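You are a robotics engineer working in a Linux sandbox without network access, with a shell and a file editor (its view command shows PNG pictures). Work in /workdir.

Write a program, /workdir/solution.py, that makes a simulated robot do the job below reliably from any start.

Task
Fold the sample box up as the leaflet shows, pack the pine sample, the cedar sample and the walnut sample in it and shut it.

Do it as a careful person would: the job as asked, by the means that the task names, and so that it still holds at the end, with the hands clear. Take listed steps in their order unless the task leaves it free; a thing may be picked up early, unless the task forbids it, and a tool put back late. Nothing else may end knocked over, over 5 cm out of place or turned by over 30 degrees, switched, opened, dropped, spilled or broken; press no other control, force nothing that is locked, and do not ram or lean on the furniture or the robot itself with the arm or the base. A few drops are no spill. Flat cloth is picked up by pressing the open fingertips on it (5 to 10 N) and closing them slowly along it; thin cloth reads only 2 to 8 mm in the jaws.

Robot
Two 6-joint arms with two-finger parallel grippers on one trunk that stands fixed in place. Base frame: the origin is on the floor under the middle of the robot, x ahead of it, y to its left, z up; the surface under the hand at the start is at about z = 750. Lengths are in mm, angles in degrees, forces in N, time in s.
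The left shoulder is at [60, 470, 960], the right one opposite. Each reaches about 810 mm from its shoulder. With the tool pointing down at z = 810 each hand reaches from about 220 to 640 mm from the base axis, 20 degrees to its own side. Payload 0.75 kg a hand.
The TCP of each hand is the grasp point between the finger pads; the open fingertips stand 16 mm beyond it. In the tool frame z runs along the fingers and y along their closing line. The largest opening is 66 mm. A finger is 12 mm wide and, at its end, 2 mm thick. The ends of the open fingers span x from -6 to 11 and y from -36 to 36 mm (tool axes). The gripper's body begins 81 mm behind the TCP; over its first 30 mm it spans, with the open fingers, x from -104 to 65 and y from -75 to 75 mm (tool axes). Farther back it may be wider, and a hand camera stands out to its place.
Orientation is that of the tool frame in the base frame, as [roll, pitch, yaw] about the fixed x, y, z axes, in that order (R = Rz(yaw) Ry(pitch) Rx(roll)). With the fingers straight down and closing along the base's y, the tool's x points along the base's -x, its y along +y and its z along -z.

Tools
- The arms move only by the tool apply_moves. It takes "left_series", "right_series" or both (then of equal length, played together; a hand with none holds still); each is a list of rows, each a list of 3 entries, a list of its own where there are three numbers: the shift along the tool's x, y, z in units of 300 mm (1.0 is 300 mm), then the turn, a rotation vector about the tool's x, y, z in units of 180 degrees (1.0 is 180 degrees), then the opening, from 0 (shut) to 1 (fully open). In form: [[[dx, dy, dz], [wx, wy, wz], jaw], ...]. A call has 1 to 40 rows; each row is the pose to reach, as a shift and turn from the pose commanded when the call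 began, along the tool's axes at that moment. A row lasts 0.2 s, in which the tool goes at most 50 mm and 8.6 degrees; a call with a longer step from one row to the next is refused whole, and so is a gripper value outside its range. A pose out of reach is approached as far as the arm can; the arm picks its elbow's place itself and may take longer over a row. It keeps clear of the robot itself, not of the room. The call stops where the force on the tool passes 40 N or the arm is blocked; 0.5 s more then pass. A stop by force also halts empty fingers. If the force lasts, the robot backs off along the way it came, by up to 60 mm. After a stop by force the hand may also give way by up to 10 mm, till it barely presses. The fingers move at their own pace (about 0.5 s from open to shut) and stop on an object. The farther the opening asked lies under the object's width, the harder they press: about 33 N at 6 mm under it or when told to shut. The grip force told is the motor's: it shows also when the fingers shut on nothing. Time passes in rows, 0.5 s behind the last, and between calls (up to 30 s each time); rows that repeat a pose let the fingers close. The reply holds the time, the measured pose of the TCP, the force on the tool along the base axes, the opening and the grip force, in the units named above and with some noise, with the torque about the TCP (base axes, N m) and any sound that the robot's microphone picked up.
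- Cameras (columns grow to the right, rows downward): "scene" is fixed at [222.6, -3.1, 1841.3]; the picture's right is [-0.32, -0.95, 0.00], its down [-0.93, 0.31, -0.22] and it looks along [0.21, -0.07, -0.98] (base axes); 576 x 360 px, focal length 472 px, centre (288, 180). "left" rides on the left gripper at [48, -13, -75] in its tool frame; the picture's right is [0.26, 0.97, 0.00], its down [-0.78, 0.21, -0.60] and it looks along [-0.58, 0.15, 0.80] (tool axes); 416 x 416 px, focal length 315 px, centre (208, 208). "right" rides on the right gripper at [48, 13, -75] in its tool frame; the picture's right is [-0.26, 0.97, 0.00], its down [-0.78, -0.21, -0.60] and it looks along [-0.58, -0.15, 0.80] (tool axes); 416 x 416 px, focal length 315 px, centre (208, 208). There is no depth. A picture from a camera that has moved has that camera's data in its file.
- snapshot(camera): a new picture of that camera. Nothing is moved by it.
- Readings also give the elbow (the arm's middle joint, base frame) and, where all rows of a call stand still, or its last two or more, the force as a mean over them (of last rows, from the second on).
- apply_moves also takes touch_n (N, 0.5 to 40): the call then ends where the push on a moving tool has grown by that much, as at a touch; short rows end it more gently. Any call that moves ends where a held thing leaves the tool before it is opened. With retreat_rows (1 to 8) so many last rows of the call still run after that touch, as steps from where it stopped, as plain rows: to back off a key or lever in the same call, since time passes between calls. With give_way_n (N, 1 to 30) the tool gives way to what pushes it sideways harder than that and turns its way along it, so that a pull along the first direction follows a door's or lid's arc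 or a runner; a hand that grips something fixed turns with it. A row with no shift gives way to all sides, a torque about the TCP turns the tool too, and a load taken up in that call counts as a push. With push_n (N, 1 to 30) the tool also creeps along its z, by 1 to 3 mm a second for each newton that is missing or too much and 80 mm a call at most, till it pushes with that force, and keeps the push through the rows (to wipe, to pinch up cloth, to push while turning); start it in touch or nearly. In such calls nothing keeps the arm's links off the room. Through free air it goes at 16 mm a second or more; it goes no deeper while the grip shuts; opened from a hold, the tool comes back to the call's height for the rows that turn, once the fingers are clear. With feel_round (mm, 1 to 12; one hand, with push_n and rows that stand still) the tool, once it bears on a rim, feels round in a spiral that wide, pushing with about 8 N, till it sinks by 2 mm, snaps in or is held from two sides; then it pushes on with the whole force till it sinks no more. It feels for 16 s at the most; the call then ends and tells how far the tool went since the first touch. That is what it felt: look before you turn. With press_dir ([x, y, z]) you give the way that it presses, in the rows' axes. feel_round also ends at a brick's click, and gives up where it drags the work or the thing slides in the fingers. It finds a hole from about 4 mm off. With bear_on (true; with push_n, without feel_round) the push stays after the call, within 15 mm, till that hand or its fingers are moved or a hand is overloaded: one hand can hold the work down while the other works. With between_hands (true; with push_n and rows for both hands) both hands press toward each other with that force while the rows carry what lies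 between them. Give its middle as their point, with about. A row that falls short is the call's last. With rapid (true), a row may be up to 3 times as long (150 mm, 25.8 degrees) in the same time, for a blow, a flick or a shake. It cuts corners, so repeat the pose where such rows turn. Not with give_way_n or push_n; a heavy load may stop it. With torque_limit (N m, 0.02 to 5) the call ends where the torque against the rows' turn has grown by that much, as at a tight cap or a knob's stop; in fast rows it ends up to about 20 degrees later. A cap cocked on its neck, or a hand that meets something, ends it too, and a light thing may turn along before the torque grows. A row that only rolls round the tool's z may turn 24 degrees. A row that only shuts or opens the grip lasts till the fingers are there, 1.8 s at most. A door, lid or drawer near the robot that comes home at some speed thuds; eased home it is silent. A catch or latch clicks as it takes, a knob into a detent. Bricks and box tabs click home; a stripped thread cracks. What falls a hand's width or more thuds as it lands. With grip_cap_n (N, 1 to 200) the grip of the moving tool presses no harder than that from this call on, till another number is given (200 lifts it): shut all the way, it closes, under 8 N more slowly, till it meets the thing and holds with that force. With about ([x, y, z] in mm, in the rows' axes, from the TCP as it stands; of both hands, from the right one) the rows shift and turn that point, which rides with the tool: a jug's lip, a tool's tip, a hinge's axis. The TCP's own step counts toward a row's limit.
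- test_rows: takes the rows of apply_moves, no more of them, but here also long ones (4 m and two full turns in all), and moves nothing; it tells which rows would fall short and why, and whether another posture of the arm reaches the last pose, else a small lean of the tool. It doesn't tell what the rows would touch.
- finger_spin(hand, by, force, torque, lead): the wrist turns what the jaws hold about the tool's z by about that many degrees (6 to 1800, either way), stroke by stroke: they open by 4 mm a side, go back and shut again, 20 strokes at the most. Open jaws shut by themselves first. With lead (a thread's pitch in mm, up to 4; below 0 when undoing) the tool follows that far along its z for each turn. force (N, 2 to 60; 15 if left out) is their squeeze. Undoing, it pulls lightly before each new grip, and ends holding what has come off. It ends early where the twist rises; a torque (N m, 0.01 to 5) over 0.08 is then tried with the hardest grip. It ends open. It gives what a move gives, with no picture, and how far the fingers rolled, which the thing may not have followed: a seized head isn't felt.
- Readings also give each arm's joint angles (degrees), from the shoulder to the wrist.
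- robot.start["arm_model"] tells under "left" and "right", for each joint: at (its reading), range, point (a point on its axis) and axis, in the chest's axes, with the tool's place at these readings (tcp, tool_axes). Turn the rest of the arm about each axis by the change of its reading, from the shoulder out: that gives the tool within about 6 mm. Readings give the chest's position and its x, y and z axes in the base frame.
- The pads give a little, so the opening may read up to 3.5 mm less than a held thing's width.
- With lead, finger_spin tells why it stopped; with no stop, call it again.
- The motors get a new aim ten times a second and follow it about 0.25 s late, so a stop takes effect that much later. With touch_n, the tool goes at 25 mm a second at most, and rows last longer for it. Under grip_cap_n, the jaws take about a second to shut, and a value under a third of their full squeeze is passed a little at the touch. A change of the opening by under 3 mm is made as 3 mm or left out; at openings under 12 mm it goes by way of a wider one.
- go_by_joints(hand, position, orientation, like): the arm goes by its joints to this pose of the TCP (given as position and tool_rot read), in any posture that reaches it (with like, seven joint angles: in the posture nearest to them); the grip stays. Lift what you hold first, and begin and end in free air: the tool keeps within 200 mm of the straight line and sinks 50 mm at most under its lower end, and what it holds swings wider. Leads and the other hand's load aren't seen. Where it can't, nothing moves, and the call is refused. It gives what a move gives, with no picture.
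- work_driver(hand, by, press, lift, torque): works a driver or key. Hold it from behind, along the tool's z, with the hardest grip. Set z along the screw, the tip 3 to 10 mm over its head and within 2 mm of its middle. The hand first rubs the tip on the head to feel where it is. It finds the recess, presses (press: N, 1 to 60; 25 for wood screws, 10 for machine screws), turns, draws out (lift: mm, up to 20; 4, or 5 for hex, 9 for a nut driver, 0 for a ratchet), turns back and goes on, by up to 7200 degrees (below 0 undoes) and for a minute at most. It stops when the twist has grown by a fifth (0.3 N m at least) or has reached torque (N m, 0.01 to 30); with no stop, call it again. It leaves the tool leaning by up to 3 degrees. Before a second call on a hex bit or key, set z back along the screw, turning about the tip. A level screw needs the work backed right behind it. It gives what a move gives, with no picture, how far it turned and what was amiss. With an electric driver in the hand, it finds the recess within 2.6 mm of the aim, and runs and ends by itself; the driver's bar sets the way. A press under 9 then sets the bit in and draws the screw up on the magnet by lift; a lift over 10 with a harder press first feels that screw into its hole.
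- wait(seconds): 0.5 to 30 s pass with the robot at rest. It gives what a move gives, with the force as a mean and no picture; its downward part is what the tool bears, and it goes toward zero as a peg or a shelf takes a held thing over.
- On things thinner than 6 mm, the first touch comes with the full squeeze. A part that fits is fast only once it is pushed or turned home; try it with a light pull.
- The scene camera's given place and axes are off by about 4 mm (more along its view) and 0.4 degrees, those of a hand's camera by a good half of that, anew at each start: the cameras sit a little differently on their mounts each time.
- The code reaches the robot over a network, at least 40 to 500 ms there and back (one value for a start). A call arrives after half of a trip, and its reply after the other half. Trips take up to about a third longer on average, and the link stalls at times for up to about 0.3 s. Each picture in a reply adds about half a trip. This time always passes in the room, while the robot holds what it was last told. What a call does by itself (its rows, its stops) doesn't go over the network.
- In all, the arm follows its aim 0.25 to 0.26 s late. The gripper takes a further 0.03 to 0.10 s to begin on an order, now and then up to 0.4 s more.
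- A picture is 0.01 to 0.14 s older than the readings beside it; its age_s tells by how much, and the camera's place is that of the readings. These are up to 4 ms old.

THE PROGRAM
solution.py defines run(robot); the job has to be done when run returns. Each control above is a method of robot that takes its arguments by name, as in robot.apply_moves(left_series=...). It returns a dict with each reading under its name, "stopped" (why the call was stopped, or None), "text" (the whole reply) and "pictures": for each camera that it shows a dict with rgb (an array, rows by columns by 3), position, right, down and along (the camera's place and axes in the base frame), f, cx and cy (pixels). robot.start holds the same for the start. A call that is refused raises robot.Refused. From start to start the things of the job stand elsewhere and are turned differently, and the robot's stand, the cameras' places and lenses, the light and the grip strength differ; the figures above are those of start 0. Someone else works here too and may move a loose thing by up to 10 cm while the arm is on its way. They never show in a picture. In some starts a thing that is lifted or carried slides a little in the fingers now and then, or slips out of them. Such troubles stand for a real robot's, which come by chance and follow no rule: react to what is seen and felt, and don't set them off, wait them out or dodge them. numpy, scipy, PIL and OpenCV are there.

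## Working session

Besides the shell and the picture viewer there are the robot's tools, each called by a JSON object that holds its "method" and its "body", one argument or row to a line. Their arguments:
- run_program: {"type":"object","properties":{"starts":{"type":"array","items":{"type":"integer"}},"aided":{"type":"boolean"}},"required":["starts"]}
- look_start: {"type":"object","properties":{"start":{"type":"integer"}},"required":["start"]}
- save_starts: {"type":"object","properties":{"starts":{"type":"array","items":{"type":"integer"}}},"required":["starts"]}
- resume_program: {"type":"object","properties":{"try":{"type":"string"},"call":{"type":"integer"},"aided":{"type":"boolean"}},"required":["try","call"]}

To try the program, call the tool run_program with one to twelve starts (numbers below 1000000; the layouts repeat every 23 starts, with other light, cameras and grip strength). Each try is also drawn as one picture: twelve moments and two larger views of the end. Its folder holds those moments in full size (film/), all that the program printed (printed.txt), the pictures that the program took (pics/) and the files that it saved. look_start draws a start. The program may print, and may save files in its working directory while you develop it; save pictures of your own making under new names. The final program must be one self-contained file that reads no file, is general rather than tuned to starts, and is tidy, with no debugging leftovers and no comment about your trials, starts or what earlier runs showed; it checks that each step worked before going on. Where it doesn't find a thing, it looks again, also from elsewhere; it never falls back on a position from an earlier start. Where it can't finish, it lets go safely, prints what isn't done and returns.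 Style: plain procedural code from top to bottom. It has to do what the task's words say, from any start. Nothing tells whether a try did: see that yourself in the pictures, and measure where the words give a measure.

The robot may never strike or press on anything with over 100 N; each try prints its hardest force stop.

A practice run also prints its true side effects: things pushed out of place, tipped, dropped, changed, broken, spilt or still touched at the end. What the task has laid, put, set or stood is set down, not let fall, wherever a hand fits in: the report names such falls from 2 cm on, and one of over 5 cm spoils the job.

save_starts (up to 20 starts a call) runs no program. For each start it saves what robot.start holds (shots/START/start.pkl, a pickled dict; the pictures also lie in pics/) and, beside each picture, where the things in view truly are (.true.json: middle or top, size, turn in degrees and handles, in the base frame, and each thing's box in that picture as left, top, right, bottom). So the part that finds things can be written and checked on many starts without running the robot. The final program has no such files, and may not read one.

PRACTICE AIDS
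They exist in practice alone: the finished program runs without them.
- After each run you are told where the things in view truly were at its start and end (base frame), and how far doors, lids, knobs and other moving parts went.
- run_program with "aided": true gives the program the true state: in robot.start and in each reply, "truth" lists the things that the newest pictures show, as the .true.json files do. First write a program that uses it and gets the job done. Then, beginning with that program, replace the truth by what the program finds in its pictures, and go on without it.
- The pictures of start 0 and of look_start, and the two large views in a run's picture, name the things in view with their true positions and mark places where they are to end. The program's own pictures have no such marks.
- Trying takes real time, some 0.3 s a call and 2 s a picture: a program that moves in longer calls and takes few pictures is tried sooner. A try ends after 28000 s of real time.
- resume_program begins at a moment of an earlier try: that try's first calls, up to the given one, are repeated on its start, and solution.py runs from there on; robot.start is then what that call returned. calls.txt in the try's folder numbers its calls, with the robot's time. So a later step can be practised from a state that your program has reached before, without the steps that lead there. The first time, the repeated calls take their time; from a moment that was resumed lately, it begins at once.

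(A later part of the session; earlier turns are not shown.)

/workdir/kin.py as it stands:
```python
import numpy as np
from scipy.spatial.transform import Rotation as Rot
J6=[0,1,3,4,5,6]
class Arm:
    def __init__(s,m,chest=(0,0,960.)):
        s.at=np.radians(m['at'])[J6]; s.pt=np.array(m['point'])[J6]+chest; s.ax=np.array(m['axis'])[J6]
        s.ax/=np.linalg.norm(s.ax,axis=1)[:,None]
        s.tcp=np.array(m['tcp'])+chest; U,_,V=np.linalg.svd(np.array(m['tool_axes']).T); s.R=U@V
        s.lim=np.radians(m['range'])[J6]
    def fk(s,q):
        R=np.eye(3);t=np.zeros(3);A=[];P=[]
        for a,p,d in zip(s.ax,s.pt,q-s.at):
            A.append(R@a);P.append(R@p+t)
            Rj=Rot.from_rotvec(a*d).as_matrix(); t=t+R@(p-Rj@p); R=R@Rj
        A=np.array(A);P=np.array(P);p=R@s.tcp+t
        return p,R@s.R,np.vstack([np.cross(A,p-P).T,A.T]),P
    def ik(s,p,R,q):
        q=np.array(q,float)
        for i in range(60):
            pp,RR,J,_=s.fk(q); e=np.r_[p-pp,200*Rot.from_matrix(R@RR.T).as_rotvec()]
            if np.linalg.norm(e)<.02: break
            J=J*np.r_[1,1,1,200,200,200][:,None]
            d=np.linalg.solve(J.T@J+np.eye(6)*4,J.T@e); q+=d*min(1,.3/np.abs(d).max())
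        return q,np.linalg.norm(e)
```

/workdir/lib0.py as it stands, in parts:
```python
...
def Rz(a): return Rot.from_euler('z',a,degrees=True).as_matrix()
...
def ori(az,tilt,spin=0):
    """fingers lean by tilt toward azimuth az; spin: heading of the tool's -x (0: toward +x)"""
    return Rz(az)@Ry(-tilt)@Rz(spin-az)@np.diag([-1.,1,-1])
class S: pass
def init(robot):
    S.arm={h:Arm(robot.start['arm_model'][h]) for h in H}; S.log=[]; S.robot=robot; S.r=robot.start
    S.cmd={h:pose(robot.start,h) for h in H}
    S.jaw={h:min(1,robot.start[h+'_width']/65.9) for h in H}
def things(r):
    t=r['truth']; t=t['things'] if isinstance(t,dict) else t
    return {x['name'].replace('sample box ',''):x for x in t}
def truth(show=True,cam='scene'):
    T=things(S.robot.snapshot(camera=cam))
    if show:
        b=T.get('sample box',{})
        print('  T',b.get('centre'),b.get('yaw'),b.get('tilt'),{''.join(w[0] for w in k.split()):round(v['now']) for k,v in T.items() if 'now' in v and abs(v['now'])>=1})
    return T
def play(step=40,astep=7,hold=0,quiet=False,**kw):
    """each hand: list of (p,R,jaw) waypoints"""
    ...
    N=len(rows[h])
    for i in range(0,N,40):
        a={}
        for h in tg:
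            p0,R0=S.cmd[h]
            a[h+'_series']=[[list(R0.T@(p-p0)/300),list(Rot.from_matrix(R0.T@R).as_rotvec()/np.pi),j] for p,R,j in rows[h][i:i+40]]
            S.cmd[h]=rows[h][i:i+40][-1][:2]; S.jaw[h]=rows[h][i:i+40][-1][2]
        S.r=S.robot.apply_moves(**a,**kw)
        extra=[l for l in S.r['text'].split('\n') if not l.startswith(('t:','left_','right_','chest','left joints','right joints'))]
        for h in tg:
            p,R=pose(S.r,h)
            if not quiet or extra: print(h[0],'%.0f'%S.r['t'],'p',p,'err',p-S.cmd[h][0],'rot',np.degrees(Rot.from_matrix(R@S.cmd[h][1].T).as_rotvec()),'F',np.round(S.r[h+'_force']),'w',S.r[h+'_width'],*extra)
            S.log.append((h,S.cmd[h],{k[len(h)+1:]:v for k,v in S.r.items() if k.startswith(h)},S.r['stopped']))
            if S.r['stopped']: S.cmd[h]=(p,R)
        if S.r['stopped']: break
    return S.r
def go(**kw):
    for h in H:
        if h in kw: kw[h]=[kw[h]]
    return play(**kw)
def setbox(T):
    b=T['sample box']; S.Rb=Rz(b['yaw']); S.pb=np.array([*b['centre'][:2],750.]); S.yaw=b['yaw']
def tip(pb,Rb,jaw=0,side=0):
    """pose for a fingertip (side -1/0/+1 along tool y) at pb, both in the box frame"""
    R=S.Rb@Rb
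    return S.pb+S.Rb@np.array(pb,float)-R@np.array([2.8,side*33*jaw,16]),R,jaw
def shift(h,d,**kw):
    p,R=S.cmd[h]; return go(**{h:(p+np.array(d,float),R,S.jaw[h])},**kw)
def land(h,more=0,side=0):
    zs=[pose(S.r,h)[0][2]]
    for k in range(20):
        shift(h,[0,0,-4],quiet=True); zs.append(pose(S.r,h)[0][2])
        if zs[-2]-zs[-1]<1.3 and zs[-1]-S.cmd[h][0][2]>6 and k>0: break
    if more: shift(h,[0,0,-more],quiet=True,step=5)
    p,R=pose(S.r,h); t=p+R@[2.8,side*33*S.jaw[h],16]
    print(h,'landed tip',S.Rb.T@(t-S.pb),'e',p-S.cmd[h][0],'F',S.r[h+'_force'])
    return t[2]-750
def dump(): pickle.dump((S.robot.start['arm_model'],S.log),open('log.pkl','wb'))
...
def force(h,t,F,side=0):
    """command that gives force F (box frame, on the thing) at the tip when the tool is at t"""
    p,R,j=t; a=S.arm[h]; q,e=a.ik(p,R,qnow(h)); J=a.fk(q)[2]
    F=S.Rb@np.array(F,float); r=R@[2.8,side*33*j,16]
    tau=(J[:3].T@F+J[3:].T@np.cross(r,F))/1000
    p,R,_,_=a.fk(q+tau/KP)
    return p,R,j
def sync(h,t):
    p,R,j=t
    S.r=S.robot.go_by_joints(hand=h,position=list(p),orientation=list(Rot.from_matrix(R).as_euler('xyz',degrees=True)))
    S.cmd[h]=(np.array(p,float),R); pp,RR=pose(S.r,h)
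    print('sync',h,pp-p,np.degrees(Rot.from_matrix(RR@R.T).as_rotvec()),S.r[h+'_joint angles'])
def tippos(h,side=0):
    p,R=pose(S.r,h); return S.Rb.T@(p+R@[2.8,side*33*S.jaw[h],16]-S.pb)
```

{"method": "run_program", "body": {
  "starts": [0],
  "aided": true
}}

```text
start 0: the program ran to its end; ended at 50 s after 51 calls; force stops 1, the hardest at 40 N; side effects: sample box is still touched; picture: runs/011_start0/film.png
truly, at the start (base frame, mm): sample box middle [456.0, 33.0, 751.0], turned -10.0 degrees; pine sample middle [325.0, -287.0, 763.0], turned -91.0 degrees; sample box inside top [456.0, 35.0, 753.0], turned -10.0 degrees; cedar sample middle [509.0, -255.0, 763.0], turned -90.0 degrees; walnut sample middle [571.0, -342.0, 763.0], turned -80.0 degrees; sample box left side middle [346.0, 53.0, 751.0], turned to 0.0 degrees (shut 90.0, open 0.0); sample box left back ear middle [367.0, 168.0, 751.0], turned to 0.0 degrees (shut 90.0, open 0.0); sample box left front ear middle [325.0, -62.0, 751.0], turned to -0.0 degrees (shut 90.0, open 0.0); sample box inner wall middle [425.0, -139.0, 751.0], turned to 0.0 degrees (shut 90.0, open 0.0); sample box wall top middle [430.0, -111.0, 751.0], turned to -0.0 degrees (shut 90.0, open 0.0); sample box back wall middle [477.0, 149.0, 751.0], turned to -0.0 degrees (shut 90.0, open 0.0); sample box front wall middle [435.0, -82.0, 751.0], turned to -0.0 degrees (shut 90.0, open 0.0); sample box right front ear middle [545.0, -103.0, 751.0], turned to -0.0 degrees (shut 90.0, open 0.0); sample box right side middle [566.0, 13.0, 751.0], turned to 0.0 degrees (shut 90.0, open 0.0); sample box left lid wing middle [398.0, 280.0, 751.0], turned to 0.0 degrees (shut 90.0, open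 0.0); sample box right back ear middle [587.0, 128.0, 751.0], turned to 0.0 degrees (shut 90.0, open 0.0)
truly, at the end (base frame, mm): sample box middle [489.0, 26.0, 751.0], turned -9.0 degrees; pine sample middle [325.0, -287.0, 763.0], turned -91.0 degrees; sample box inside top [489.0, 28.0, 753.0], turned -9.0 degrees; cedar sample middle [509.0, -255.0, 763.0], turned -90.0 degrees; walnut sample middle [571.0, -342.0, 763.0], turned -80.0 degrees; sample box left side middle [378.0, 44.0, 752.0], turned to 0.0 degrees (shut 90.0, open 0.0); sample box front wall middle [470.0, -89.0, 752.0], turned to 0.0 degrees (shut 90.0, open 0.0); sample box right side middle [600.0, 8.0, 752.0], turned to 0.0 degrees (shut 90.0, open 0.0); sample box back wall middle [508.0, 142.0, 751.0], turned to 0.0 degrees (shut 90.0, open 0.0); sample box left back ear middle [397.0, 160.0, 752.0], turned to 0.1 degrees (shut 90.0, open 0.0); sample box wall top middle [466.0, -118.0, 752.0], turned to 0.0 degrees (shut 90.0, open 0.0); sample box left front ear middle [360.0, -72.0, 752.0], turned to 0.0 degrees (shut 90.0, open 0.0); sample box right front ear middle [581.0, -108.0, 752.0], turned to 0.0 degrees (shut 90.0, open 0.0); sample box right back ear middle [618.0, 124.0, 752.0], turned to 0.0 degrees (shut 90.0, open 0.0); sample box inner wall middle [461.0, -146.0, 752.0], turned to 0.0 degrees (shut 90.0, open 0.0); sample box left lid wing middle [426.0, 272.0, 752.0], turned to 0.0 degrees (shut 90.0, open 0.0)
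truly, parts that move: sample box left side turns from 90 (shut) to 0 (open) degrees: 0 at the start, 0 to 0 on the way, 0 at the end; sample box left back ear turns from 90 (shut) to 0 (open) degrees: 0 at the start, 0 to 0.1 on the way, 0.1 at the end; sample box left front ear turns from 90 (shut) to 0 (open) degrees: -0 at the start, -0 to -0 on the way, 0 at the end; sample box inner wall turns from 90 (shut) to 0 (open) degrees: 0 at the start, 0 to 0 on the way, 0 at the end; sample box wall top turns from 90 (shut) to 0 (open) degrees: -0 at the start, -0 to -0 on the way, 0 at the end; sample box back wall turns from 90 (shut) to 0 (open) degrees: -0 at the start, -0 to 0.1 on the way, 0 at the end; sample box front wall turns from 90 (shut) to 0 (open) degrees: -0 at the start, -0 to 0.1 on the way, 0 at the end; sample box right front ear turns from 90 (shut) to 0 (open) degrees: -0 at the start, -0 to -0 on the way, 0 at the end
t 40 N
l 32 p [307.6  57.7 799. ] err [-2.3  1.9  2.4] rot [ 0.2  0.2 -0.3] F [-1.  4.  4.] w 65.9 stops so far: 1, the hardest at 40 N
l 33 p [308.   57.7 794.9] err [-1.9  1.9  2.3] rot [ 0.2  0.2 -0.3] F [-2.  3.  5.] w 65.9 stops so far: 1, the hardest at 40 N
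l 34 p [307.8  58.4 790.7] err [-2.1  2.6  2.1] rot [ 0.4  0.2 -0.2] F [-2.  5.  4.] w 65.9 stops so far: 1, the hardest at 40 N
l 34 p [307.9  58.8 786.6] err [-2.  3.  2.] rot [ 0.4  0.2 -0.3] F [-2.  6.  5.] w 65.9 stops so far: 1, the hardest at 40 N
l 35 p [307.8  58.8 783. ] err [-2.1  3.   2.4] rot [ 0.4  0.1 -0.3] F [-2.  6.  5.] w 65.9 stops so far: 1, the hardest at 40 N
l 36 p [307.8  58.6 782.5] err [-2.1  2.8  5.9] rot [ 0.5 -0.1 -0.3] F [-5. 12. 13.] w 65.6 stops so far: 1, the hardest at 40 N
l 37 p [307.4  58.6 782.4] err [-2.5  2.8  9.8] rot [ 0.5 -0.5 -0.3] F [-9. 16. 20.] w 65.1 stops so far: 1, the hardest at 40 N
left landed tip [-167.6    2.7   -2.3] e [-2.5  2.8  9.8] F [-9.1, 15.8, 20.2]
l 39 p [324.5  50.1 783.1] err [-16.3  -7.4   3.5] rot [-0.3  0.5 -1.7] F [-10.   8.  10.] w 65.9 stops so far: 1, the hardest at 40 N
[-150.    -3.    -1.4]
l 42 p [390.1  80.2 797.5] err [-4.9  2.4 -2.2] rot [ 0.4  0.8 -0.1] F [-3.  6.  1.] w 65.9 stops so far: 1, the hardest at 40 N
r 42 p [453.2  41.5 772.8] err [31.5 24.8 67.5] rot [ 6.9 -5.4 -3. ] F [-10. -12.   4.] w 65.9 stops so far: 1, the hardest at 40 N
[-87.7  39.4  12.2]
  T [484.0, 29.0, 751.0] -10.0 0 {}
l 44 p [391.3  80.6 798.6] err [ -4.7   3.6 -11.2] rot [ 1.2  1.1 -0.2] F [ 0. -3. -6.] w 65.9 stops so far: 1, the hardest at 40 N
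[-86.5  40.7  13.4]
  T [484.0, 29.0, 751.0] -10.0 0 {}
l 45 p [391.8  79.5 805.5] err [ -4.3   2.4 -10.4] rot [ 0.8  1.  -0.2] F [ 2. -4. -6.] w 65.9 stops so far: 1, the hardest at 40 N
[-85.7  39.5  20.2]
  T [484.0, 29.0, 751.0] -10.0 0 {}
l 47 p [392.3  79.2 812.8] err [-4.   2.  -9.3] rot [ 0.6  1.  -0.1] F [ 2. -3. -6.] w 65.9 stops so far: 1, the hardest at 40 N
[-85.1  39.2  27.5]
  T [484.0, 29.0, 751.0] -10.0 0 {}
l 48 p [392.6  78.9 818.2] err [ -3.8   1.6 -10. ] rot [ 0.5  1.  -0.1] F [ 3. -4. -6.] w 65.9 stops so far: 1, the hardest at 40 N
[-84.7  39.   32.9]
  T [484.0, 29.0, 751.0] -10.0 0 {}
l 50 p [310.4  58.6 818.5] err [ 0.5  2.8 -6.1] rot [ 1.1  0.2 -0.1] F [ 2. -8. -5.] w 65.9 stops so far: 1, the hardest at 40 N
r 50 p [493.   14.6 773. ] err [19.  32.3 63.2] rot [ 7.  -4.8 -1.8] F [1. 2. 0.] w 65.9 stops so far: 1, the hardest at 40 N
  T [489.0, 26.0, 751.0] -9.0 0 {}
```

```bash
cd /workdir; head -40 runs/011_start0/printed.txt | cut -c1-400 | sed 's/stops so far.*//' | head -24
```

```text
sync left [-1.8 -0.6 -9.1] [1.  1.3 0.4] [52.0, 0.5, 0.0, 115.0, -16.4, 52.2, 5.8]
sync right [ -4.6  -6.3 -14.5] [-1.4  1.7 -0.1] [45.3, 48.1, 0.0, 65.2, 14.5, 35.8, -23.8]
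r 10 p [493.5  10.1 772.7] err [24.5 26.7 62.4] rot [ 7.1 -4.9 -2.7] F [-4. -3. 31.] w 65.4
  T [455.0, 32.0, 751.0] -10.0 0 {}
left landed tip [-166.8    5.8   -2.9] e [-1.3  5.5  9.2] F [-12.2, 20.3, 31.0]
l 18 p [303.5  58.9 782.9] err [-31.4   1.5   4. ] rot [ 0.5 -1.4 -1.2] F [ 1. -5.  0.] w 65.8 
[-165.2    3.6   -1.9]
l 21 p [360.2  68.6 791.2] err [-3.   3.   0.6] rot [0.1 0.5 0.2] F [-2.  7.  3.] w 65.9 
r 21 p [478.   21.9 772.9] err [39.4 19.6 65. ] rot [ 7.1 -5.7 -4. ] F [ 2. -2. -0.] w 65.8 
[-110.4   23.     6.2]
  T [457.0, 33.0, 751.0] -10.0 0 {}
l 23 p [360.3  69.3 790.9] err [-3.9  4.5 -9.7] rot [0.9 1.  0.1] F [-1. -1. -6.] w 65.9 
[-110.5   24.3    6. ]
  T [454.0, 36.0, 751.0] -11.0 0 {}
l 25 p [360.4  69.2 796. ] err [ -3.8   4.4 -10.7] rot [0.9 1.  0.1] F [ 1. -0. -6.] w 65.9 
[-110.4   24.2   11.1]
  T [453.0, 36.0, 751.0] -11.0 0 {}
l 26 p [360.5  68.2 803.3] err [-3.8  3.4 -9.4] rot [0.7 1.  0.2] F [ 1. -3. -6.] w 65.9 
[-110.1   23.2   18.3]
  T [453.0, 36.0, 751.0] -11.0 0 {}
l 28 p [360.8  68.1 808.9] err [-3.6  3.2 -9.9] rot [0.7 1.  0.3] F [ 2. -3. -6.] w 65.9 
[-109.7   23.1   23.9]
  T [453.0, 36.0, 751.0] -11.0 0 {}
l 30 p [304.6  57.9 818.3] err [ 0.7  2.1 -6.3] rot [0.7 0.4 0.1] F [ 3. -8. -6.] w 65.9 
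```

```bash
cd /workdir; python3 - <<'E'
from kin import *
import pickle,glob
np.set_printoptions(suppress=True,precision=2,linewidth=200)
KP=np.array([43,265,227,10.4,37,10.4])
m,log=pickle.load(open(glob.glob('runs/011_start0/**/log.pkl',recursive=True)[0],'rb'))
for hh,(p,R),r,st in log[:12]:
    a=Arm(m[hh])
    q=np.radians(r['joint angles'])[J6]
    pp,RR,J,_=a.fk(q); Rm=Rot.from_euler('xyz',r['tool_rot'],degrees=True).as_matrix()
    qm,_=a.ik(np.array(r['position']),Rm,q); qc,e=a.ik(p,R,q)
    J=J*np.r_[.001,.001,.001,1,1,1][:,None]
    tau=J.T@np.r_[r['force'],r['ft_torque']]
    print(hh[0],np.degrees(qm-qc),(qm-qc)*KP,tau,r['force'],r['ft_torque'],st)
E
```

```text
l [-0.05  0.39  0.77  0.7   0.08 -0.14] [-0.04  1.81  3.06  0.13  0.05 -0.02] [-1.02 -0.55  1.59  0.28  1.06 -0.06] [-1.1, 6.5, 3.0] [-0.01, 0.09, -0.11] None
r [-0.1   0.42  0.23 -0.27  0.35  0.31] [-0.07  1.96  0.9  -0.05  0.23  0.06] [-0.37 -2.85 -1.75  0.09 -0.44  0.02] [1.1, 0.3, 4.4] [-0.1, 0.16, 0.03] None
r [ 0.13 -4.15 -2.06  1.12 -2.67  1.87] [  0.1  -19.2   -8.14   0.2   -1.72   0.34] [  0.23 -19.48 -10.34   1.64  -2.58   0.7 ] [-3.5, -2.6, 30.9] [0.84, 0.42, -0.32] None
l [-0.24  0.3   0.69  0.39 -0.11 -0.24] [-0.18  1.37  2.75  0.07 -0.07 -0.04] [-0.59 -0.86  0.83  0.11  0.92 -0.06] [-1.1, 4.1, 3.6] [0.12, -0.07, 0.04] None
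l [-0.27  0.25  0.8   0.2  -0.26 -0.23] [-0.2   1.17  3.15  0.04 -0.17 -0.04] [-0.37 -0.72  1.11  0.26  0.87 -0.02] [-2.0, 4.6, 3.5] [0.08, -0.05, 0.06] None
l [-0.21  0.31  0.77  0.25 -0.18 -0.28] [-0.16  1.46  3.04  0.04 -0.12 -0.05] [-0.65 -1.12  1.1   0.2   1.11 -0.05] [-1.7, 5.3, 4.7] [0.11, -0.06, 0.05] None
l [-0.22  0.24  0.81  0.27 -0.18 -0.32] [-0.17  1.12  3.21  0.05 -0.12 -0.06] [-0.91 -1.01  1.06  0.19  1.16 -0.04] [-1.0, 5.1, 4.4] [0.13, -0.07, 0.08] None
l [-0.24  0.3   0.75  0.2  -0.25 -0.21] [-0.18  1.4   2.97  0.04 -0.16 -0.04] [-0.6  -1.14  1.29  0.32  1.13 -0.02] [-2.2, 5.8, 5.1] [0.11, -0.01, 0.08] None
l [-0.15 -0.2   0.83  0.46  0.03 -0.62] [-0.11 -0.94  3.28  0.08  0.02 -0.11] [-0.51 -2.83  1.6   0.33  1.57 -0.19] [-3.9, 9.2, 10.6] [0.18, 0.34, -0.14] None
l [ 0.06 -0.64  0.92  0.54  0.53 -0.96] [ 0.04 -2.97  3.65  0.1   0.34 -0.17] [ 0.3  -5.19  1.7   0.37  2.15 -0.34] [-7.6, 12.3, 17.9] [0.39, 0.58, -0.19] None
l [ 0.24 -1.09  1.01  0.7   1.07 -1.33] [ 0.18 -5.04  3.99  0.13  0.69 -0.24] [ 0.31 -7.68  2.08  0.43  3.11 -0.49] [-10.2, 16.9, 25.9] [0.57, 0.83, -0.25] None
l [ 0.37 -1.54  1.13  0.62  1.4  -1.18] [ 0.28 -7.12  4.47  0.11  0.91 -0.21] [ 0.37 -9.24  2.45  0.45  3.79 -0.61] [-12.2, 20.3, 31.0] [0.69, 0.91, -0.31] None
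```

```bash
cd /workdir; python3 - <<'E'
s=open('lib0.py').read()
s=s.replace("'left joints','right joints'","'left joints','right joints','stops so'")
s=s.replace("            if S.r['stopped']: S.cmd[h]=(p,R)\n        if S.r['stopped']: break","        if S.r['stopped']: dump(); raise RuntimeError(S.r['stopped'])")
s=s.replace("shift(h,[0,0,-4],quiet=True); zs","shift(h,[0,0,-3],quiet=True); zs").replace("zs[-1]-S.cmd[h][0][2]>6 and k>0","S.r[h+'_force'][2]>7 and k>0")
open('lib0.py','w').write(s)
E
cat > body.py <<'E'
def run(robot):
    init(robot); setbox(things(robot.start))
    Rr=ori(70,35,70)
    Rl=ori(0,45,90)@Rz(180)
    sd=1 if (Rl@[0,1,0])[2]<0 else -1
    T=lambda p:tip(p,Rl,1,sd)
    sync('left',([330,200,950],S.Rb@ori(0,20,-45),1)); sync('right',tip([45,-5,80],Rr,1))
    go(left=T([-165,0,60]),right=tip([45,-5,15],Rr,1),quiet=True)
    go(right=force('right',tip([45,-5,7],Rr,1),[0,0,-18]),step=5);setbox(truth())
    for N in (6,10):
        go(left=T([-165,0,15]),step=15,quiet=True)
        z=land('left',0,sd)
        go(left=force('left',T([-150,0,z]),[1,0,-2],sd),step=5);print(tippos('left',sd));robot.snapshot(camera='left')
        go(left=force('left',T([-150,0,z]),[N,0,-2],sd),right=force('right',tip([45,-5,7],Rr,1),[-N/2,0,-18]),step=5);print(tippos('left',sd));truth();robot.snapshot(camera='left')
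        for dz in (8,16,24):
            go(left=force('left',T([-150,0,z+dz]),[N,0,0],sd),step=1);print(tippos('left',sd));t=truth()
        if t['left side']['now']>5: break
        go(left=T([-165,0,40]),right=force('right',tip([45,-5,7],Rr,1),[0,0,-18]),step=15,quiet=True);setbox(truth())
    dump()
E
cat lib0.py body.py > solution.py
```

```text
(no output)
```

{"method": "run_program", "body": {
  "starts": [0],
  "aided": true
}}

```text
start 0: the program ran to its end; ended at 44 s after 41 calls; force stops 0; side effects: sample box is still touched; sample box left side is still touched; picture: runs/012_start0/film.png
truly, at the start (base frame, mm): sample box middle [456.0, 33.0, 751.0], turned -10.0 degrees; pine sample middle [325.0, -287.0, 763.0], turned -91.0 degrees; sample box inside top [456.0, 35.0, 753.0], turned -10.0 degrees; cedar sample middle [509.0, -255.0, 763.0], turned -90.0 degrees; walnut sample middle [571.0, -342.0, 763.0], turned -80.0 degrees; sample box left side middle [346.0, 53.0, 751.0], turned to 0.0 degrees (shut 90.0, open 0.0); sample box left back ear middle [367.0, 168.0, 751.0], turned to 0.0 degrees (shut 90.0, open 0.0); sample box left front ear middle [325.0, -62.0, 751.0], turned to -0.0 degrees (shut 90.0, open 0.0); sample box inner wall middle [425.0, -139.0, 751.0], turned to 0.0 degrees (shut 90.0, open 0.0); sample box wall top middle [430.0, -111.0, 751.0], turned to -0.0 degrees (shut 90.0, open 0.0); sample box back wall middle [477.0, 149.0, 751.0], turned to -0.0 degrees (shut 90.0, open 0.0); sample box front wall middle [435.0, -82.0, 751.0], turned to -0.0 degrees (shut 90.0, open 0.0); sample box right front ear middle [545.0, -103.0, 751.0], turned to -0.0 degrees (shut 90.0, open 0.0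); sample box right side middle [566.0, 13.0, 751.0], turned to 0.0 degrees (shut 90.0, open 0.0); sample box left lid wing middle [398.0, 280.0, 751.0], turned to 0.0 degrees (shut 90.0, open 0.0); sample box right back ear middle [587.0, 128.0, 751.0], turned to 0.0 degrees (shut 90.0, open 0.0)
truly, at the end (base frame, mm): sample box middle [457.0, 33.0, 751.0], turned -11.0 degrees; pine sample middle [325.0, -287.0, 763.0], turned -91.0 degrees; sample box inside top [457.0, 34.0, 753.0], turned -11.0 degrees; cedar sample middle [509.0, -255.0, 763.0], turned -90.0 degrees; walnut sample middle [571.0, -342.0, 763.0], turned -80.0 degrees; sample box left side middle [347.0, 53.0, 756.0], turned to 9.2 degrees (shut 90.0, open 0.0); sample box right side middle [567.0, 12.0, 751.0], turned to 0.0 degrees (shut 90.0, open 0.0); sample box left back ear middle [369.0, 168.0, 756.0], turned to 0.1 degrees (shut 90.0, open 0.0); sample box front wall middle [435.0, -83.0, 751.0], turned to 0.0 degrees (shut 90.0, open 0.0); sample box back wall middle [479.0, 148.0, 751.0], turned to 0.1 degrees (shut 90.0, open 0.0); sample box right front ear middle [545.0, -103.0, 752.0], turned to -0.0 degrees (shut 90.0, open 0.0); sample box left front ear middle [326.0, -62.0, 756.0], turned to -0.0 degrees (shut 90.0, open 0.0); sample box wall top middle [430.0, -111.0, 752.0], turned to -0.0 degrees (shut 90.0, open 0.0); sample box right back ear middle [589.0, 127.0, 752.0], turned to 0.1 degrees (shut 90.0, open 0.0); sample box inner wall middle [425.0, -139.0, 752.0], turned to -0.0 degrees (shut 90.0, open 0.0); sample box left lid wing middle [400.0, 280.0, 751.0], turned to 0.0 degrees (shut 90.0, open 0.0)
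truly, parts that move: sample box left side turns from 90 (shut) to 0 (open) degrees: 0 at the start, 0 to 9.2 on the way, 9.2 at the end; sample box left back ear turns from 90 (shut) to 0 (open) degrees: 0 at the start, 0 to 0.1 on the way, 0.1 at the end; sample box left front ear turns from 90 (shut) to 0 (open) degrees: -0 at the start, -0 to -0 on the way, -0 at the end; sample box inner wall turns from 90 (shut) to 0 (open) degrees: 0 at the start, 0 to 0 on the way, -0 at the end; sample box wall top turns from 90 (shut) to 0 (open) degrees: -0 at the start, -0 to -0 on the way, -0 at the end; sample box back wall turns from 90 (shut) to 0 (open) degrees: -0 at the start, -0 to 0.1 on the way, 0.1 at the end; sample box front wall turns from 90 (shut) to 0 (open) degrees: -0 at the start, -0 to -0 on the way, 0 at the end; sample box right front ear turns from 90 (shut) to 0 (open) degrees: -0 at the start, -0 to -0 on the way, -0 at the end
sync left [-1.8 -0.6 -9.1] [1.  1.3 0.4] [52.0, 0.5, 0.0, 115.0, -16.4, 52.2, 5.8]
sync right [ -4.6  -6.3 -14.5] [-1.4  1.7 -0.1] [45.3, 48.1, 0.0, 65.2, 14.5, 35.8, -23.8]
r 9 p [494.2  11.3 772.6] err [17.3 18.6 45.8] rot [ 5.2 -3.4 -1.9] F [-2. -1. 25.] w 65.4
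  T [456.0, 33.0, 751.0] -10.0 0 {}
left landed tip [-167.9    5.4   -2.2] e [-1.7  5.3 -2.3] F [-4.2, 8.5, 9.6]
l 15 p [307.2  55.4 782.4] err [-15.2  -2.1   2.2] rot [ 0.6 -0.2 -1.4] F [-16.  15.  24.] w 65.3
[-162.5   -0.4   -2.2]
l 17 p [319.9  54.2 783.1] err [-24.6 -11.   -3.7] rot [ 0.3  0.8 -2.9] F [-10.   4.   9.] w 65.9
r 17 p [494.   10.9 772.4] err [39.3  2.8 47.7] rot [ 5.3 -4.3 -3.9] F [ 3. -3. 26.] w 64.6
[-149.1    1.1   -1.7]
  T [456.0, 33.0, 751.0] -10.0 0 {}
l 20 p [320.6  56.  783.4] err [-25.7  -7.4 -15.1] rot [ 1.1  1.6 -2.4] F [-9. -4. -1.] w 65.9
[-148.8    3.4   -1.3]
  T [456.0, 33.0, 751.0] -10.0 0 {}
l 23 p [336.8  66.9 788.6] err [ -9.5   3.5 -17.9] rot [ 1.6  1.  -0.4] F [ 1. -2. -6.] w 65.9
[-134.6   17.     3.9]
  T [456.0, 33.0, 751.0] -10.0 0 {}
l 25 p [343.6  69.7 797.7] err [ -2.8   6.2 -16.9] rot [1.5 0.8 0.3] F [ 2. -3. -7.] w 65.9
[-128.2   20.8   12.9]
  T [456.0, 33.0, 751.0] -10.0 0 {}
  T [456.0, 33.0, 751.0] -10.0 0 {}
left landed tip [-166.     4.7   -2.1] e [-0.1  4.5 -2.1] F [-1.2, 3.5, 8.6]
l 33 p [307.4  56.6 782.4] err [-15.   -0.9   2. ] rot [ 1.  -0.3 -1.2] F [-15.  15.  21.] w 65.3
[-162.5    1.    -2.1]
l 36 p [320.8  55.2 783.1] err [-41.1 -16.8  -9.2] rot [ 0.3  2.2 -4. ] F [-21.   7.  10.] w 65.9
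r 36 p [494.   10.4 772.3] err [54.5 -7.5 49. ] rot [ 5.2 -4.8 -5.4] F [ 6. -4. 23.] w 64.2
[-148.2    2.6   -1.7]
  T [456.0, 33.0, 751.0] -10.0 0 {}
l 39 p [321.2  56.  783.6] err [-42.5 -14.2 -20.5] rot [ 1.6  2.7 -4.2] F [-17.   3.  -1.] w 65.9
[-147.8    4.4   -1.1]
  T [457.0, 33.0, 751.0] -11.0 0 {}
l 42 p [322.1  57.8 784.6] err [-41.7 -12.5 -27.7] rot [ 2.   2.8 -3.8] F [-15.  -4.  -8.] w 65.9
[-147.4    6.6   -0. ]
  T [457.0, 33.0, 751.0] -11.0 0 {'ls': 1}
l 44 p [323.7  58.5 792.9] err [-40.3 -11.9 -27.5] rot [ 2.1  2.8 -3.7] F [-15.  -4.  -8.] w 65.9
[-145.8    7.6    8.3]
  T [457.0, 33.0, 751.0] -11.0 0 {'ls': 9}
```

```bash
cd /workdir
cat > body.py <<'E'
def run(robot):
    init(robot); setbox(things(robot.start))
    Rr=ori(70,35,70)
    Rl=ori(0,45,90)@Rz(180)
    sd=1 if (Rl@[0,1,0])[2]<0 else -1
    T=lambda p:tip(p,Rl,1,sd)
    sync('left',([330,200,950],S.Rb@ori(0,20,-45),1)); sync('right',tip([55,-5,80],Rr,1))
    go(left=T([-165,0,60]),right=tip([55,-5,15],Rr,1),quiet=True)
    go(right=force('right',tip([55,-5,7],Rr,1),[0,0,-18]),step=5,quiet=True);setbox(truth())
    N=11
    go(left=T([-165,0,15]),step=15,quiet=True)
    z=land('left',0,sd)
    go(left=force('left',T([-150,0,z]),[N,0,-2],sd),right=force('right',tip([55,-5,7],Rr,1),[-N/2,0,-18]),step=5,quiet=True)
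    x0=tippos('left',sd)[0]+51
    def arc(a,r): return [x0-r*np.cos(np.radians(a)),0,z+r*np.sin(np.radians(a))]
    for a,n,up in ((0,11,6),(10,11,6),(20,11,6),(30,9,5),(40,6,5),(50,4,4)):
        go(left=force('left',T(arc(a,51)),[n,0,up],sd),step=3,quiet=True);print(tippos('left',sd),S.r['left_force']);t=truth()
    robot.snapshot(camera='left')
    go(left=T(arc(45,45)),right=force('right',tip([55,-5,7],Rr,1),[0,0,-18]),step=5,quiet=True);truth()
    go(left=T(arc(15,65)),step=5,quiet=True);truth()
    go(left=T(arc(0,65)),step=5,quiet=True);truth()
    for b in (70,90,110,130):
        play(left=[T(arc(a,38)) for a in range(10,b+1,10)],step=8,quiet=True);print(b,S.r['left_force']);truth();robot.snapshot(camera='left')
        play(left=[T(arc(a,38)) for a in range(b,9,-10)],step=10,quiet=True);truth()
    robot.wait(seconds=20);truth()
    dump()
E
cat lib0.py body.py > solution.py
```

```text
(no output)
```

{"method": "run_program", "body": {
  "starts": [0],
  "aided": true
}}

```text
start 0: the program crashed; ended at 19 s after 13 calls; force stops 1, the hardest at 40 N; side effects: sample box is still touched; picture: runs/013_start0/film.png
truly, at the start (base frame, mm): sample box middle [456.0, 33.0, 751.0], turned -10.0 degrees; pine sample middle [325.0, -287.0, 763.0], turned -91.0 degrees; sample box inside top [456.0, 35.0, 753.0], turned -10.0 degrees; cedar sample middle [509.0, -255.0, 763.0], turned -90.0 degrees; walnut sample middle [571.0, -342.0, 763.0], turned -80.0 degrees; sample box left side middle [346.0, 53.0, 751.0], turned to 0.0 degrees (shut 90.0, open 0.0); sample box left back ear middle [367.0, 168.0, 751.0], turned to 0.0 degrees (shut 90.0, open 0.0); sample box left front ear middle [325.0, -62.0, 751.0], turned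 to -0.0 degrees (shut 90.0, open 0.0); sample box inner wall middle [425.0, -139.0, 751.0], turned to 0.0 degrees (shut 90.0, open 0.0); sample box wall top middle [430.0, -111.0, 751.0], turned to -0.0 degrees (shut 90.0, open 0.0); sample box back wall middle [477.0, 149.0, 751.0], turned to -0.0 degrees (shut 90.0, open 0.0); sample box front wall middle [435.0, -82.0, 751.0], turned to -0.0 degrees (shut 90.0, open 0.0); sample box right front ear middle [545.0, -103.0, 751.0], turned to -0.0 degrees (shut 90.0, open 0.0); sample box right side middle [566.0, 13.0, 751.0], turned to 0.0 degrees (shut 90.0, open 0.0); sample box left lid wing middle [398.0, 280.0, 751.0], turned to 0.0 degrees (shut 90.0, open 0.0); sample box right back ear middle [587.0, 128.0, 751.0], turned to 0.0 degrees (shut 90.0, open 0.0)
truly, at the end (base frame, mm): sample box middle [469.0, 31.0, 751.0], turned -13.0 degrees; pine sample middle [325.0, -287.0, 763.0], turned -91.0 degrees; sample box inside top [469.0, 32.0, 753.0], turned -13.0 degrees; cedar sample middle [509.0, -255.0, 763.0], turned -90.0 degrees; walnut sample middle [571.0, -342.0, 763.0], turned -80.0 degrees; sample box left side middle [359.0, 55.0, 752.0], turned to 0.3 degrees (shut 90.0, open 0.0); sample box right side middle [578.0, 6.0, 752.0], turned to 0.6 degrees (shut 90.0, open 0.0); sample box left back ear middle [385.0, 169.0, 752.0], turned to 1.1 degrees (shut 90.0, open 0.0); sample box front wall middle [443.0, -84.0, 752.0], turned to 0.2 degrees (shut 90.0, open 0.0); sample box back wall middle [494.0, 145.0, 752.0], turned to 0.0 degrees (shut 90.0, open 0.0); sample box right front ear middle [553.0, -108.0, 752.0], turned to 0.3 degrees (shut 90.0, open 0.0); sample box wall top middle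 [437.0, -112.0, 752.0], turned to -0.1 degrees (shut 90.0, open 0.0); sample box right back ear middle [604.0, 120.0, 752.0], turned to 0.6 degrees (shut 90.0, open 0.0); sample box left front ear middle [334.0, -60.0, 752.0], turned to 0.2 degrees (shut 90.0, open 0.0); sample box inner wall middle [431.0, -140.0, 752.0], turned to -0.1 degrees (shut 90.0, open 0.0); sample box left lid wing middle [420.0, 280.0, 752.0], turned to 0.0 degrees (shut 90.0, open 0.0)
truly, parts that move: sample box left side turns from 90 (shut) to 0 (open) degrees: 0 at the start, 0 to 0.3 on the way, 0.3 at the end; sample box left back ear turns from 90 (shut) to 0 (open) degrees: 0 at the start, 0 to 1.1 on the way, 1.1 at the end; sample box left front ear turns from 90 (shut) to 0 (open) degrees: -0 at the start, -0 to 0.2 on the way, 0.2 at the end; sample box inner wall turns from 90 (shut) to 0 (open) degrees: 0 at the start, -0.1 to 0 on the way, -0.1 at the end; sample box wall top turns from 90 (shut) to 0 (open) degrees: -0 at the start, -0.1 to -0 on the way, -0.1 at the end; sample box back wall turns from 90 (shut) to 0 (open) degrees: -0 at the start, -0 to 0.1 on the way, 0 at the end; sample box front wall turns from 90 (shut) to 0 (open) degrees: -0 at the start, -0 to 0.2 on the way, 0.2 at the end; sample box right front ear turns from 90 (shut) to 0 (open) degrees: -0 at the start, -0 to 0.3 on the way, 0.3 at the end
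sync left [-1.8 -0.6 -9.1] [1.  1.3 0.4] [52.0, 0.5, 0.0, 115.0, -16.4, 52.2, 5.8]
sync right [ -4.8  -6.3 -14.5] [-1.5  1.8 -0.3] [44.5, 49.3, 0.0, 62.7, 14.6, 37.2, -24.2]
  T [456.0, 34.0, 751.0] -10.0 0 {}
left landed tip [-167.9    4.4   -1.9] e [-1.9  4.3 -2. ] F [-3.7, 6.7, 9.0]
l 19 p [355.6  71.8 788.3] err [-20.    4.5 -20.6] rot [ 1.5  2.7 -0.3] F [ 4. -1. -0.] w 65.9 stopped in row 7 (right hand): the force on the tool passed its limit at 40 N (the readings are from after the stop); the commanded pose is now the measured one
Traceback (most recent call last):
  File "solution.py", line 139, in run
    go(left=force('left',T(arc(a,51)),[n,0,up],sd),step=3,quiet=True);print(tippos('left',sd),S.r['left_force']);t=truth()
    ~~^^^^^^^^^^^^^^^^^^^^^^^^^^^^^^^^^^^^^^^^^^^^^^^^^^^^^^^^^^^^^^^
  File "solution.py", line 89, in go
    return play(**kw)
  File "solution.py", line 84, in play
    if S.r['stopped']: dump(); raise RuntimeError(S.r['stopped'])
                               ^^^^^^^^^^^^^^^^^^^^^^^^^^^^^^^^^^
RuntimeError: stopped in row 7 (right hand): the force on the tool passed its limit at 40 N (the readings are from after the stop); the commanded pose is now the measured one
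```

View /workdir/runs/013_start0/film.png

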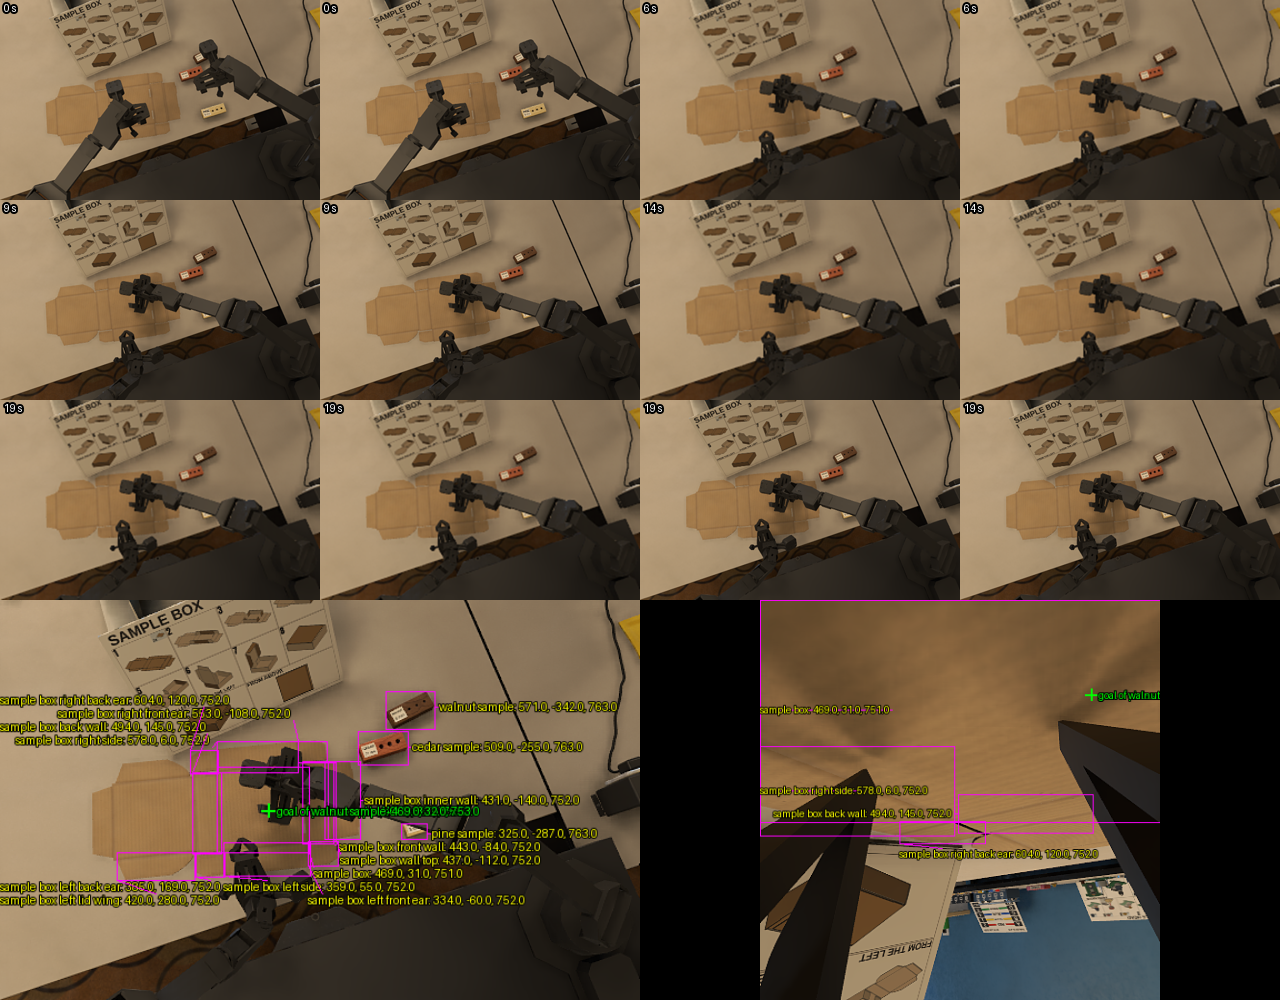

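```bash
cd /workdir; cat > showlog.py <<'E'
import pickle,glob,sys,numpy as np
np.set_printoptions(suppress=True,precision=1,linewidth=200)
m,log=pickle.load(open(glob.glob(sys.argv[1]+'/**/log.pkl',recursive=True)[0],'rb'))
for hh,(p,R),r,st in log[-int(sys.argv[2]):]: print(hh[0],r['position'],np.array(r['position'])-p,r['force'],r['ft_torque'],r['joint angles'])
E
python3 showlog.py runs/013_start0 9
```

```text
l [303.5, 61.1, 795.6] [-1.4  3.3 -4. ] [-0.4, -0.2, 3.2] [0.13, -0.04, 0.04] [74.7, 34.0, 0.0, 108.3, -71.9, 42.1, 32.6]
l [303.4, 61.8, 792.1] [-1.5  4.  -4.5] [-1.3, 1.3, 3.7] [0.13, -0.03, 0.03] [74.7, 34.5, 0.0, 108.3, -72.2, 42.0, 33.2]
l [303.2, 61.7, 788.3] [-1.7  3.9 -5.3] [-1.7, 1.7, 4.0] [0.12, -0.06, 0.06] [74.7, 35.0, 0.0, 108.3, -72.8, 41.8, 33.7]
l [303.2, 62.3, 785.2] [-1.7  4.5 -5.4] [-2.4, 3.4, 3.2] [0.08, -0.04, 0.09] [74.7, 35.4, 0.0, 108.3, -73.1, 41.8, 34.2]
l [302.9, 62.4, 782.7] [-2.   4.6 -4.9] [-1.1, 5.1, 5.2] [0.1, 0.04, 0.02] [74.7, 35.8, 0.0, 108.2, -73.5, 41.6, 34.8]
l [303.0, 62.1, 782.6] [-1.9  4.3 -2. ] [-3.7, 6.7, 9.0] [0.13, 0.25, -0.08] [74.7, 35.9, 0.0, 108.2, -73.8, 41.7, 35.1]
l [323.0, 63.2, 783.2] [-43.  -11.6 -10.7] [-27.6, 16.8, 15.9] [0.37, 1.05, 0.33] [72.6, 36.8, 0.0, 107.6, -77.9, 41.5, 34.2]
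r [503.3, 8.7, 772.3] [ 58.  -11.7  50.1] [3.8, -9.6, 25.3] [0.59, 0.04, -0.26] [44.5, 55.6, 0.0, 62.6, 17.4, 30.5, -27.8]
l [355.6, 71.8, 788.3] [-20.    4.5 -20.6] [4.3, -1.0, -0.5] [0.03, 0.0, -0.1] [68.9, 37.4, 0.0, 106.3, -81.0, 42.1, 34.1]
```

```bash
cd /workdir; sed -i 's/\[55,-5/[45,-5/g; s/N=11/N=9/; s/-18\]/-15]/g; s/-N\/2/-3/; s/((0,11,6),(10,11,6),(20,11,6),(30,9,5)/((0,10,5),(10,10,5),(20,9,5),(30,8,5)/' body.py; sed -i "s/print(tippos('left',sd),S.r\['left_force'\])/print(tippos('left',sd),S.r['left_force'],S.r['right_force'])/" body.py; cat lib0.py body.py > solution.py
```

```text
(no output)
```

{"method": "run_program", "body": {
  "starts": [0],
  "aided": true
}}

```text
start 0: the program crashed; ended at 17 s after 12 calls; force stops 1, the hardest at 40 N; side effects: sample box is still touched; picture: runs/014_start0/film.png
truly, at the start (base frame, mm): sample box middle [456.0, 33.0, 751.0], turned -10.0 degrees; pine sample middle [325.0, -287.0, 763.0], turned -91.0 degrees; sample box inside top [456.0, 35.0, 753.0], turned -10.0 degrees; cedar sample middle [509.0, -255.0, 763.0], turned -90.0 degrees; walnut sample middle [571.0, -342.0, 763.0], turned -80.0 degrees; sample box left side middle [346.0, 53.0, 751.0], turned to 0.0 degrees (shut 90.0, open 0.0); sample box left back ear middle [367.0, 168.0, 751.0], turned to 0.0 degrees (shut 90.0, open 0.0); sample box left front ear middle [325.0, -62.0, 751.0], turned to -0.0 degrees (shut 90.0, open 0.0); sample box inner wall middle [425.0, -139.0, 751.0], turned to 0.0 degrees (shut 90.0, open 0.0); sample box wall top middle [430.0, -111.0, 751.0], turned to -0.0 degrees (shut 90.0, open 0.0); sample box back wall middle [477.0, 149.0, 751.0], turned to -0.0 degrees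 (shut 90.0, open 0.0); sample box front wall middle [435.0, -82.0, 751.0], turned to -0.0 degrees (shut 90.0, open 0.0); sample box right front ear middle [545.0, -103.0, 751.0], turned to -0.0 degrees (shut 90.0, open 0.0); sample box right side middle [566.0, 13.0, 751.0], turned to 0.0 degrees (shut 90.0, open 0.0); sample box left lid wing middle [398.0, 280.0, 751.0], turned to 0.0 degrees (shut 90.0, open 0.0); sample box right back ear middle [587.0, 128.0, 751.0], turned to 0.0 degrees (shut 90.0, open 0.0)
truly, at the end (base frame, mm): sample box middle [459.0, 33.0, 751.0], turned -11.0 degrees; pine sample middle [325.0, -287.0, 763.0], turned -91.0 degrees; sample box inside top [459.0, 34.0, 753.0], turned -11.0 degrees; cedar sample middle [509.0, -255.0, 763.0], turned -90.0 degrees; walnut sample middle [571.0, -342.0, 763.0], turned -80.0 degrees; sample box left side middle [349.0, 53.0, 752.0], turned to 0.0 degrees (shut 90.0, open 0.0); sample box right side middle [569.0, 12.0, 752.0], turned to 0.1 degrees (shut 90.0, open 0.0); sample box left back ear middle [371.0, 168.0, 752.0], turned to 0.2 degrees (shut 90.0, open 0.0); sample box front wall middle [437.0, -83.0, 752.0], turned to 0.1 degrees (shut 90.0, open 0.0); sample box back wall middle [481.0, 148.0, 751.0], turned to 0.0 degrees (shut 90.0, open 0.0); sample box right front ear middle [548.0, -104.0, 752.0], turned to 0.1 degrees (shut 90.0, open 0.0); sample box left front ear middle [327.0, -62.0, 752.0], turned to 0.1 degrees (shut 90.0, open 0.0); sample box wall top middle [432.0, -111.0, 752.0], turned to -0.0 degrees (shut 90.0, open 0.0); sample box right back ear middle [591.0, 127.0, 752.0], turned to 0.0 degrees (shut 90.0, open 0.0); sample box inner wall middle [427.0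, -139.0, 752.0], turned to -0.0 degrees (shut 90.0, open 0.0); sample box left lid wing middle [402.0, 280.0, 752.0], turned to 0.0 degrees (shut 90.0, open 0.0)
truly, parts that move: sample box left side turns from 90 (shut) to 0 (open) degrees: 0 at the start, 0 to 0 on the way, 0 at the end; sample box left back ear turns from 90 (shut) to 0 (open) degrees: 0 at the start, 0 to 0.2 on the way, 0.2 at the end; sample box left front ear turns from 90 (shut) to 0 (open) degrees: -0 at the start, -0 to 0.1 on the way, 0.1 at the end; sample box inner wall turns from 90 (shut) to 0 (open) degrees: 0 at the start, 0 to 0 on the way, -0 at the end; sample box wall top turns from 90 (shut) to 0 (open) degrees: -0 at the start, -0 to -0 on the way, -0 at the end; sample box back wall turns from 90 (shut) to 0 (open) degrees: -0 at the start, -0 to -0 on the way, 0 at the end; sample box front wall turns from 90 (shut) to 0 (open) degrees: -0 at the start, -0 to 0.1 on the way, 0.1 at the end; sample box right front ear turns from 90 (shut) to 0 (open) degrees: -0 at the start, -0 to 0.1 on the way, 0.1 at the end
sync left [-1.8 -0.6 -9.1] [1.  1.3 0.4] [52.0, 0.5, 0.0, 115.0, -16.4, 52.2, 5.8]
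sync right [ -4.6  -6.3 -14.5] [-1.4  1.7 -0.1] [45.3, 48.1, 0.0, 65.2, 14.5, 35.8, -23.8]
  T [456.0, 33.0, 751.0] -10.0 0 {}
left landed tip [-167.9    5.5   -1.8] e [-1.7  5.4 -1.9] F [-3.4, 5.9, 9.3]
l 17 p [322.9  57.4 783.1] err [-34.6 -12.9  -8.1] rot [ 0.7  1.4 -3.4] F [ 1. -6. -1.] w 65.8 stopped in row 11 (right hand): the force on the tool passed its limit at 40 N (the readings are from after the stop); the commanded pose is now the measured one
r 17 p [495.9  10.5 772.3] err [38.  -1.6 40.4] rot [ 4.2 -4.  -3.7] F [ 1. -1.  1.] w 65.9 stopped in row 11 (right hand): the force on the tool passed its limit at 40 N (the readings are from after the stop); the commanded pose is now the measured one
Traceback (most recent call last):
  File "solution.py", line 135, in run
    go(left=force('left',T([-150,0,z]),[N,0,-2],sd),right=force('right',tip([45,-5,7],Rr,1),[-3,0,-15]),step=5,quiet=True)
    ~~^^^^^^^^^^^^^^^^^^^^^^^^^^^^^^^^^^^^^^^^^^^^^^^^^^^^^^^^^^^^^^^^^^^^^^^^^^^^^^^^^^^^^^^^^^^^^^^^^^^^^^^^^^^^^^^^^^^^
  File "solution.py", line 89, in go
    return play(**kw)
  File "solution.py", line 84, in play
    if S.r['stopped']: dump(); raise RuntimeError(S.r['stopped'])
                               ^^^^^^^^^^^^^^^^^^^^^^^^^^^^^^^^^^
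RuntimeError: stopped in row 11 (right hand): the force on the tool passed its limit at 40 N (the readings are from after the stop); the commanded pose is now the measured one
```

```bash
cd /workdir; python3 - <<'E'
s=open('body.py').read()
s=s.replace("    go(left=force('left',T([-150,0,z]),[N,0,-2],sd)","""    go(left=force('left',T([-150,0,z]),[1,0,0],sd),step=2);print(tippos('left',sd))
    go(left=force('left',T([-150,0,z]),[4,0,0],sd),step=2);print(tippos('left',sd))
    go(left=force('left',T([-150,0,z]),[N,0,0],sd)""").replace("[-3,0,-15]),step=5","[-3,0,-15]),step=2")
open('body.py','w').write(s)
E
cat lib0.py body.py > solution.py
```

```text
(no output)
```

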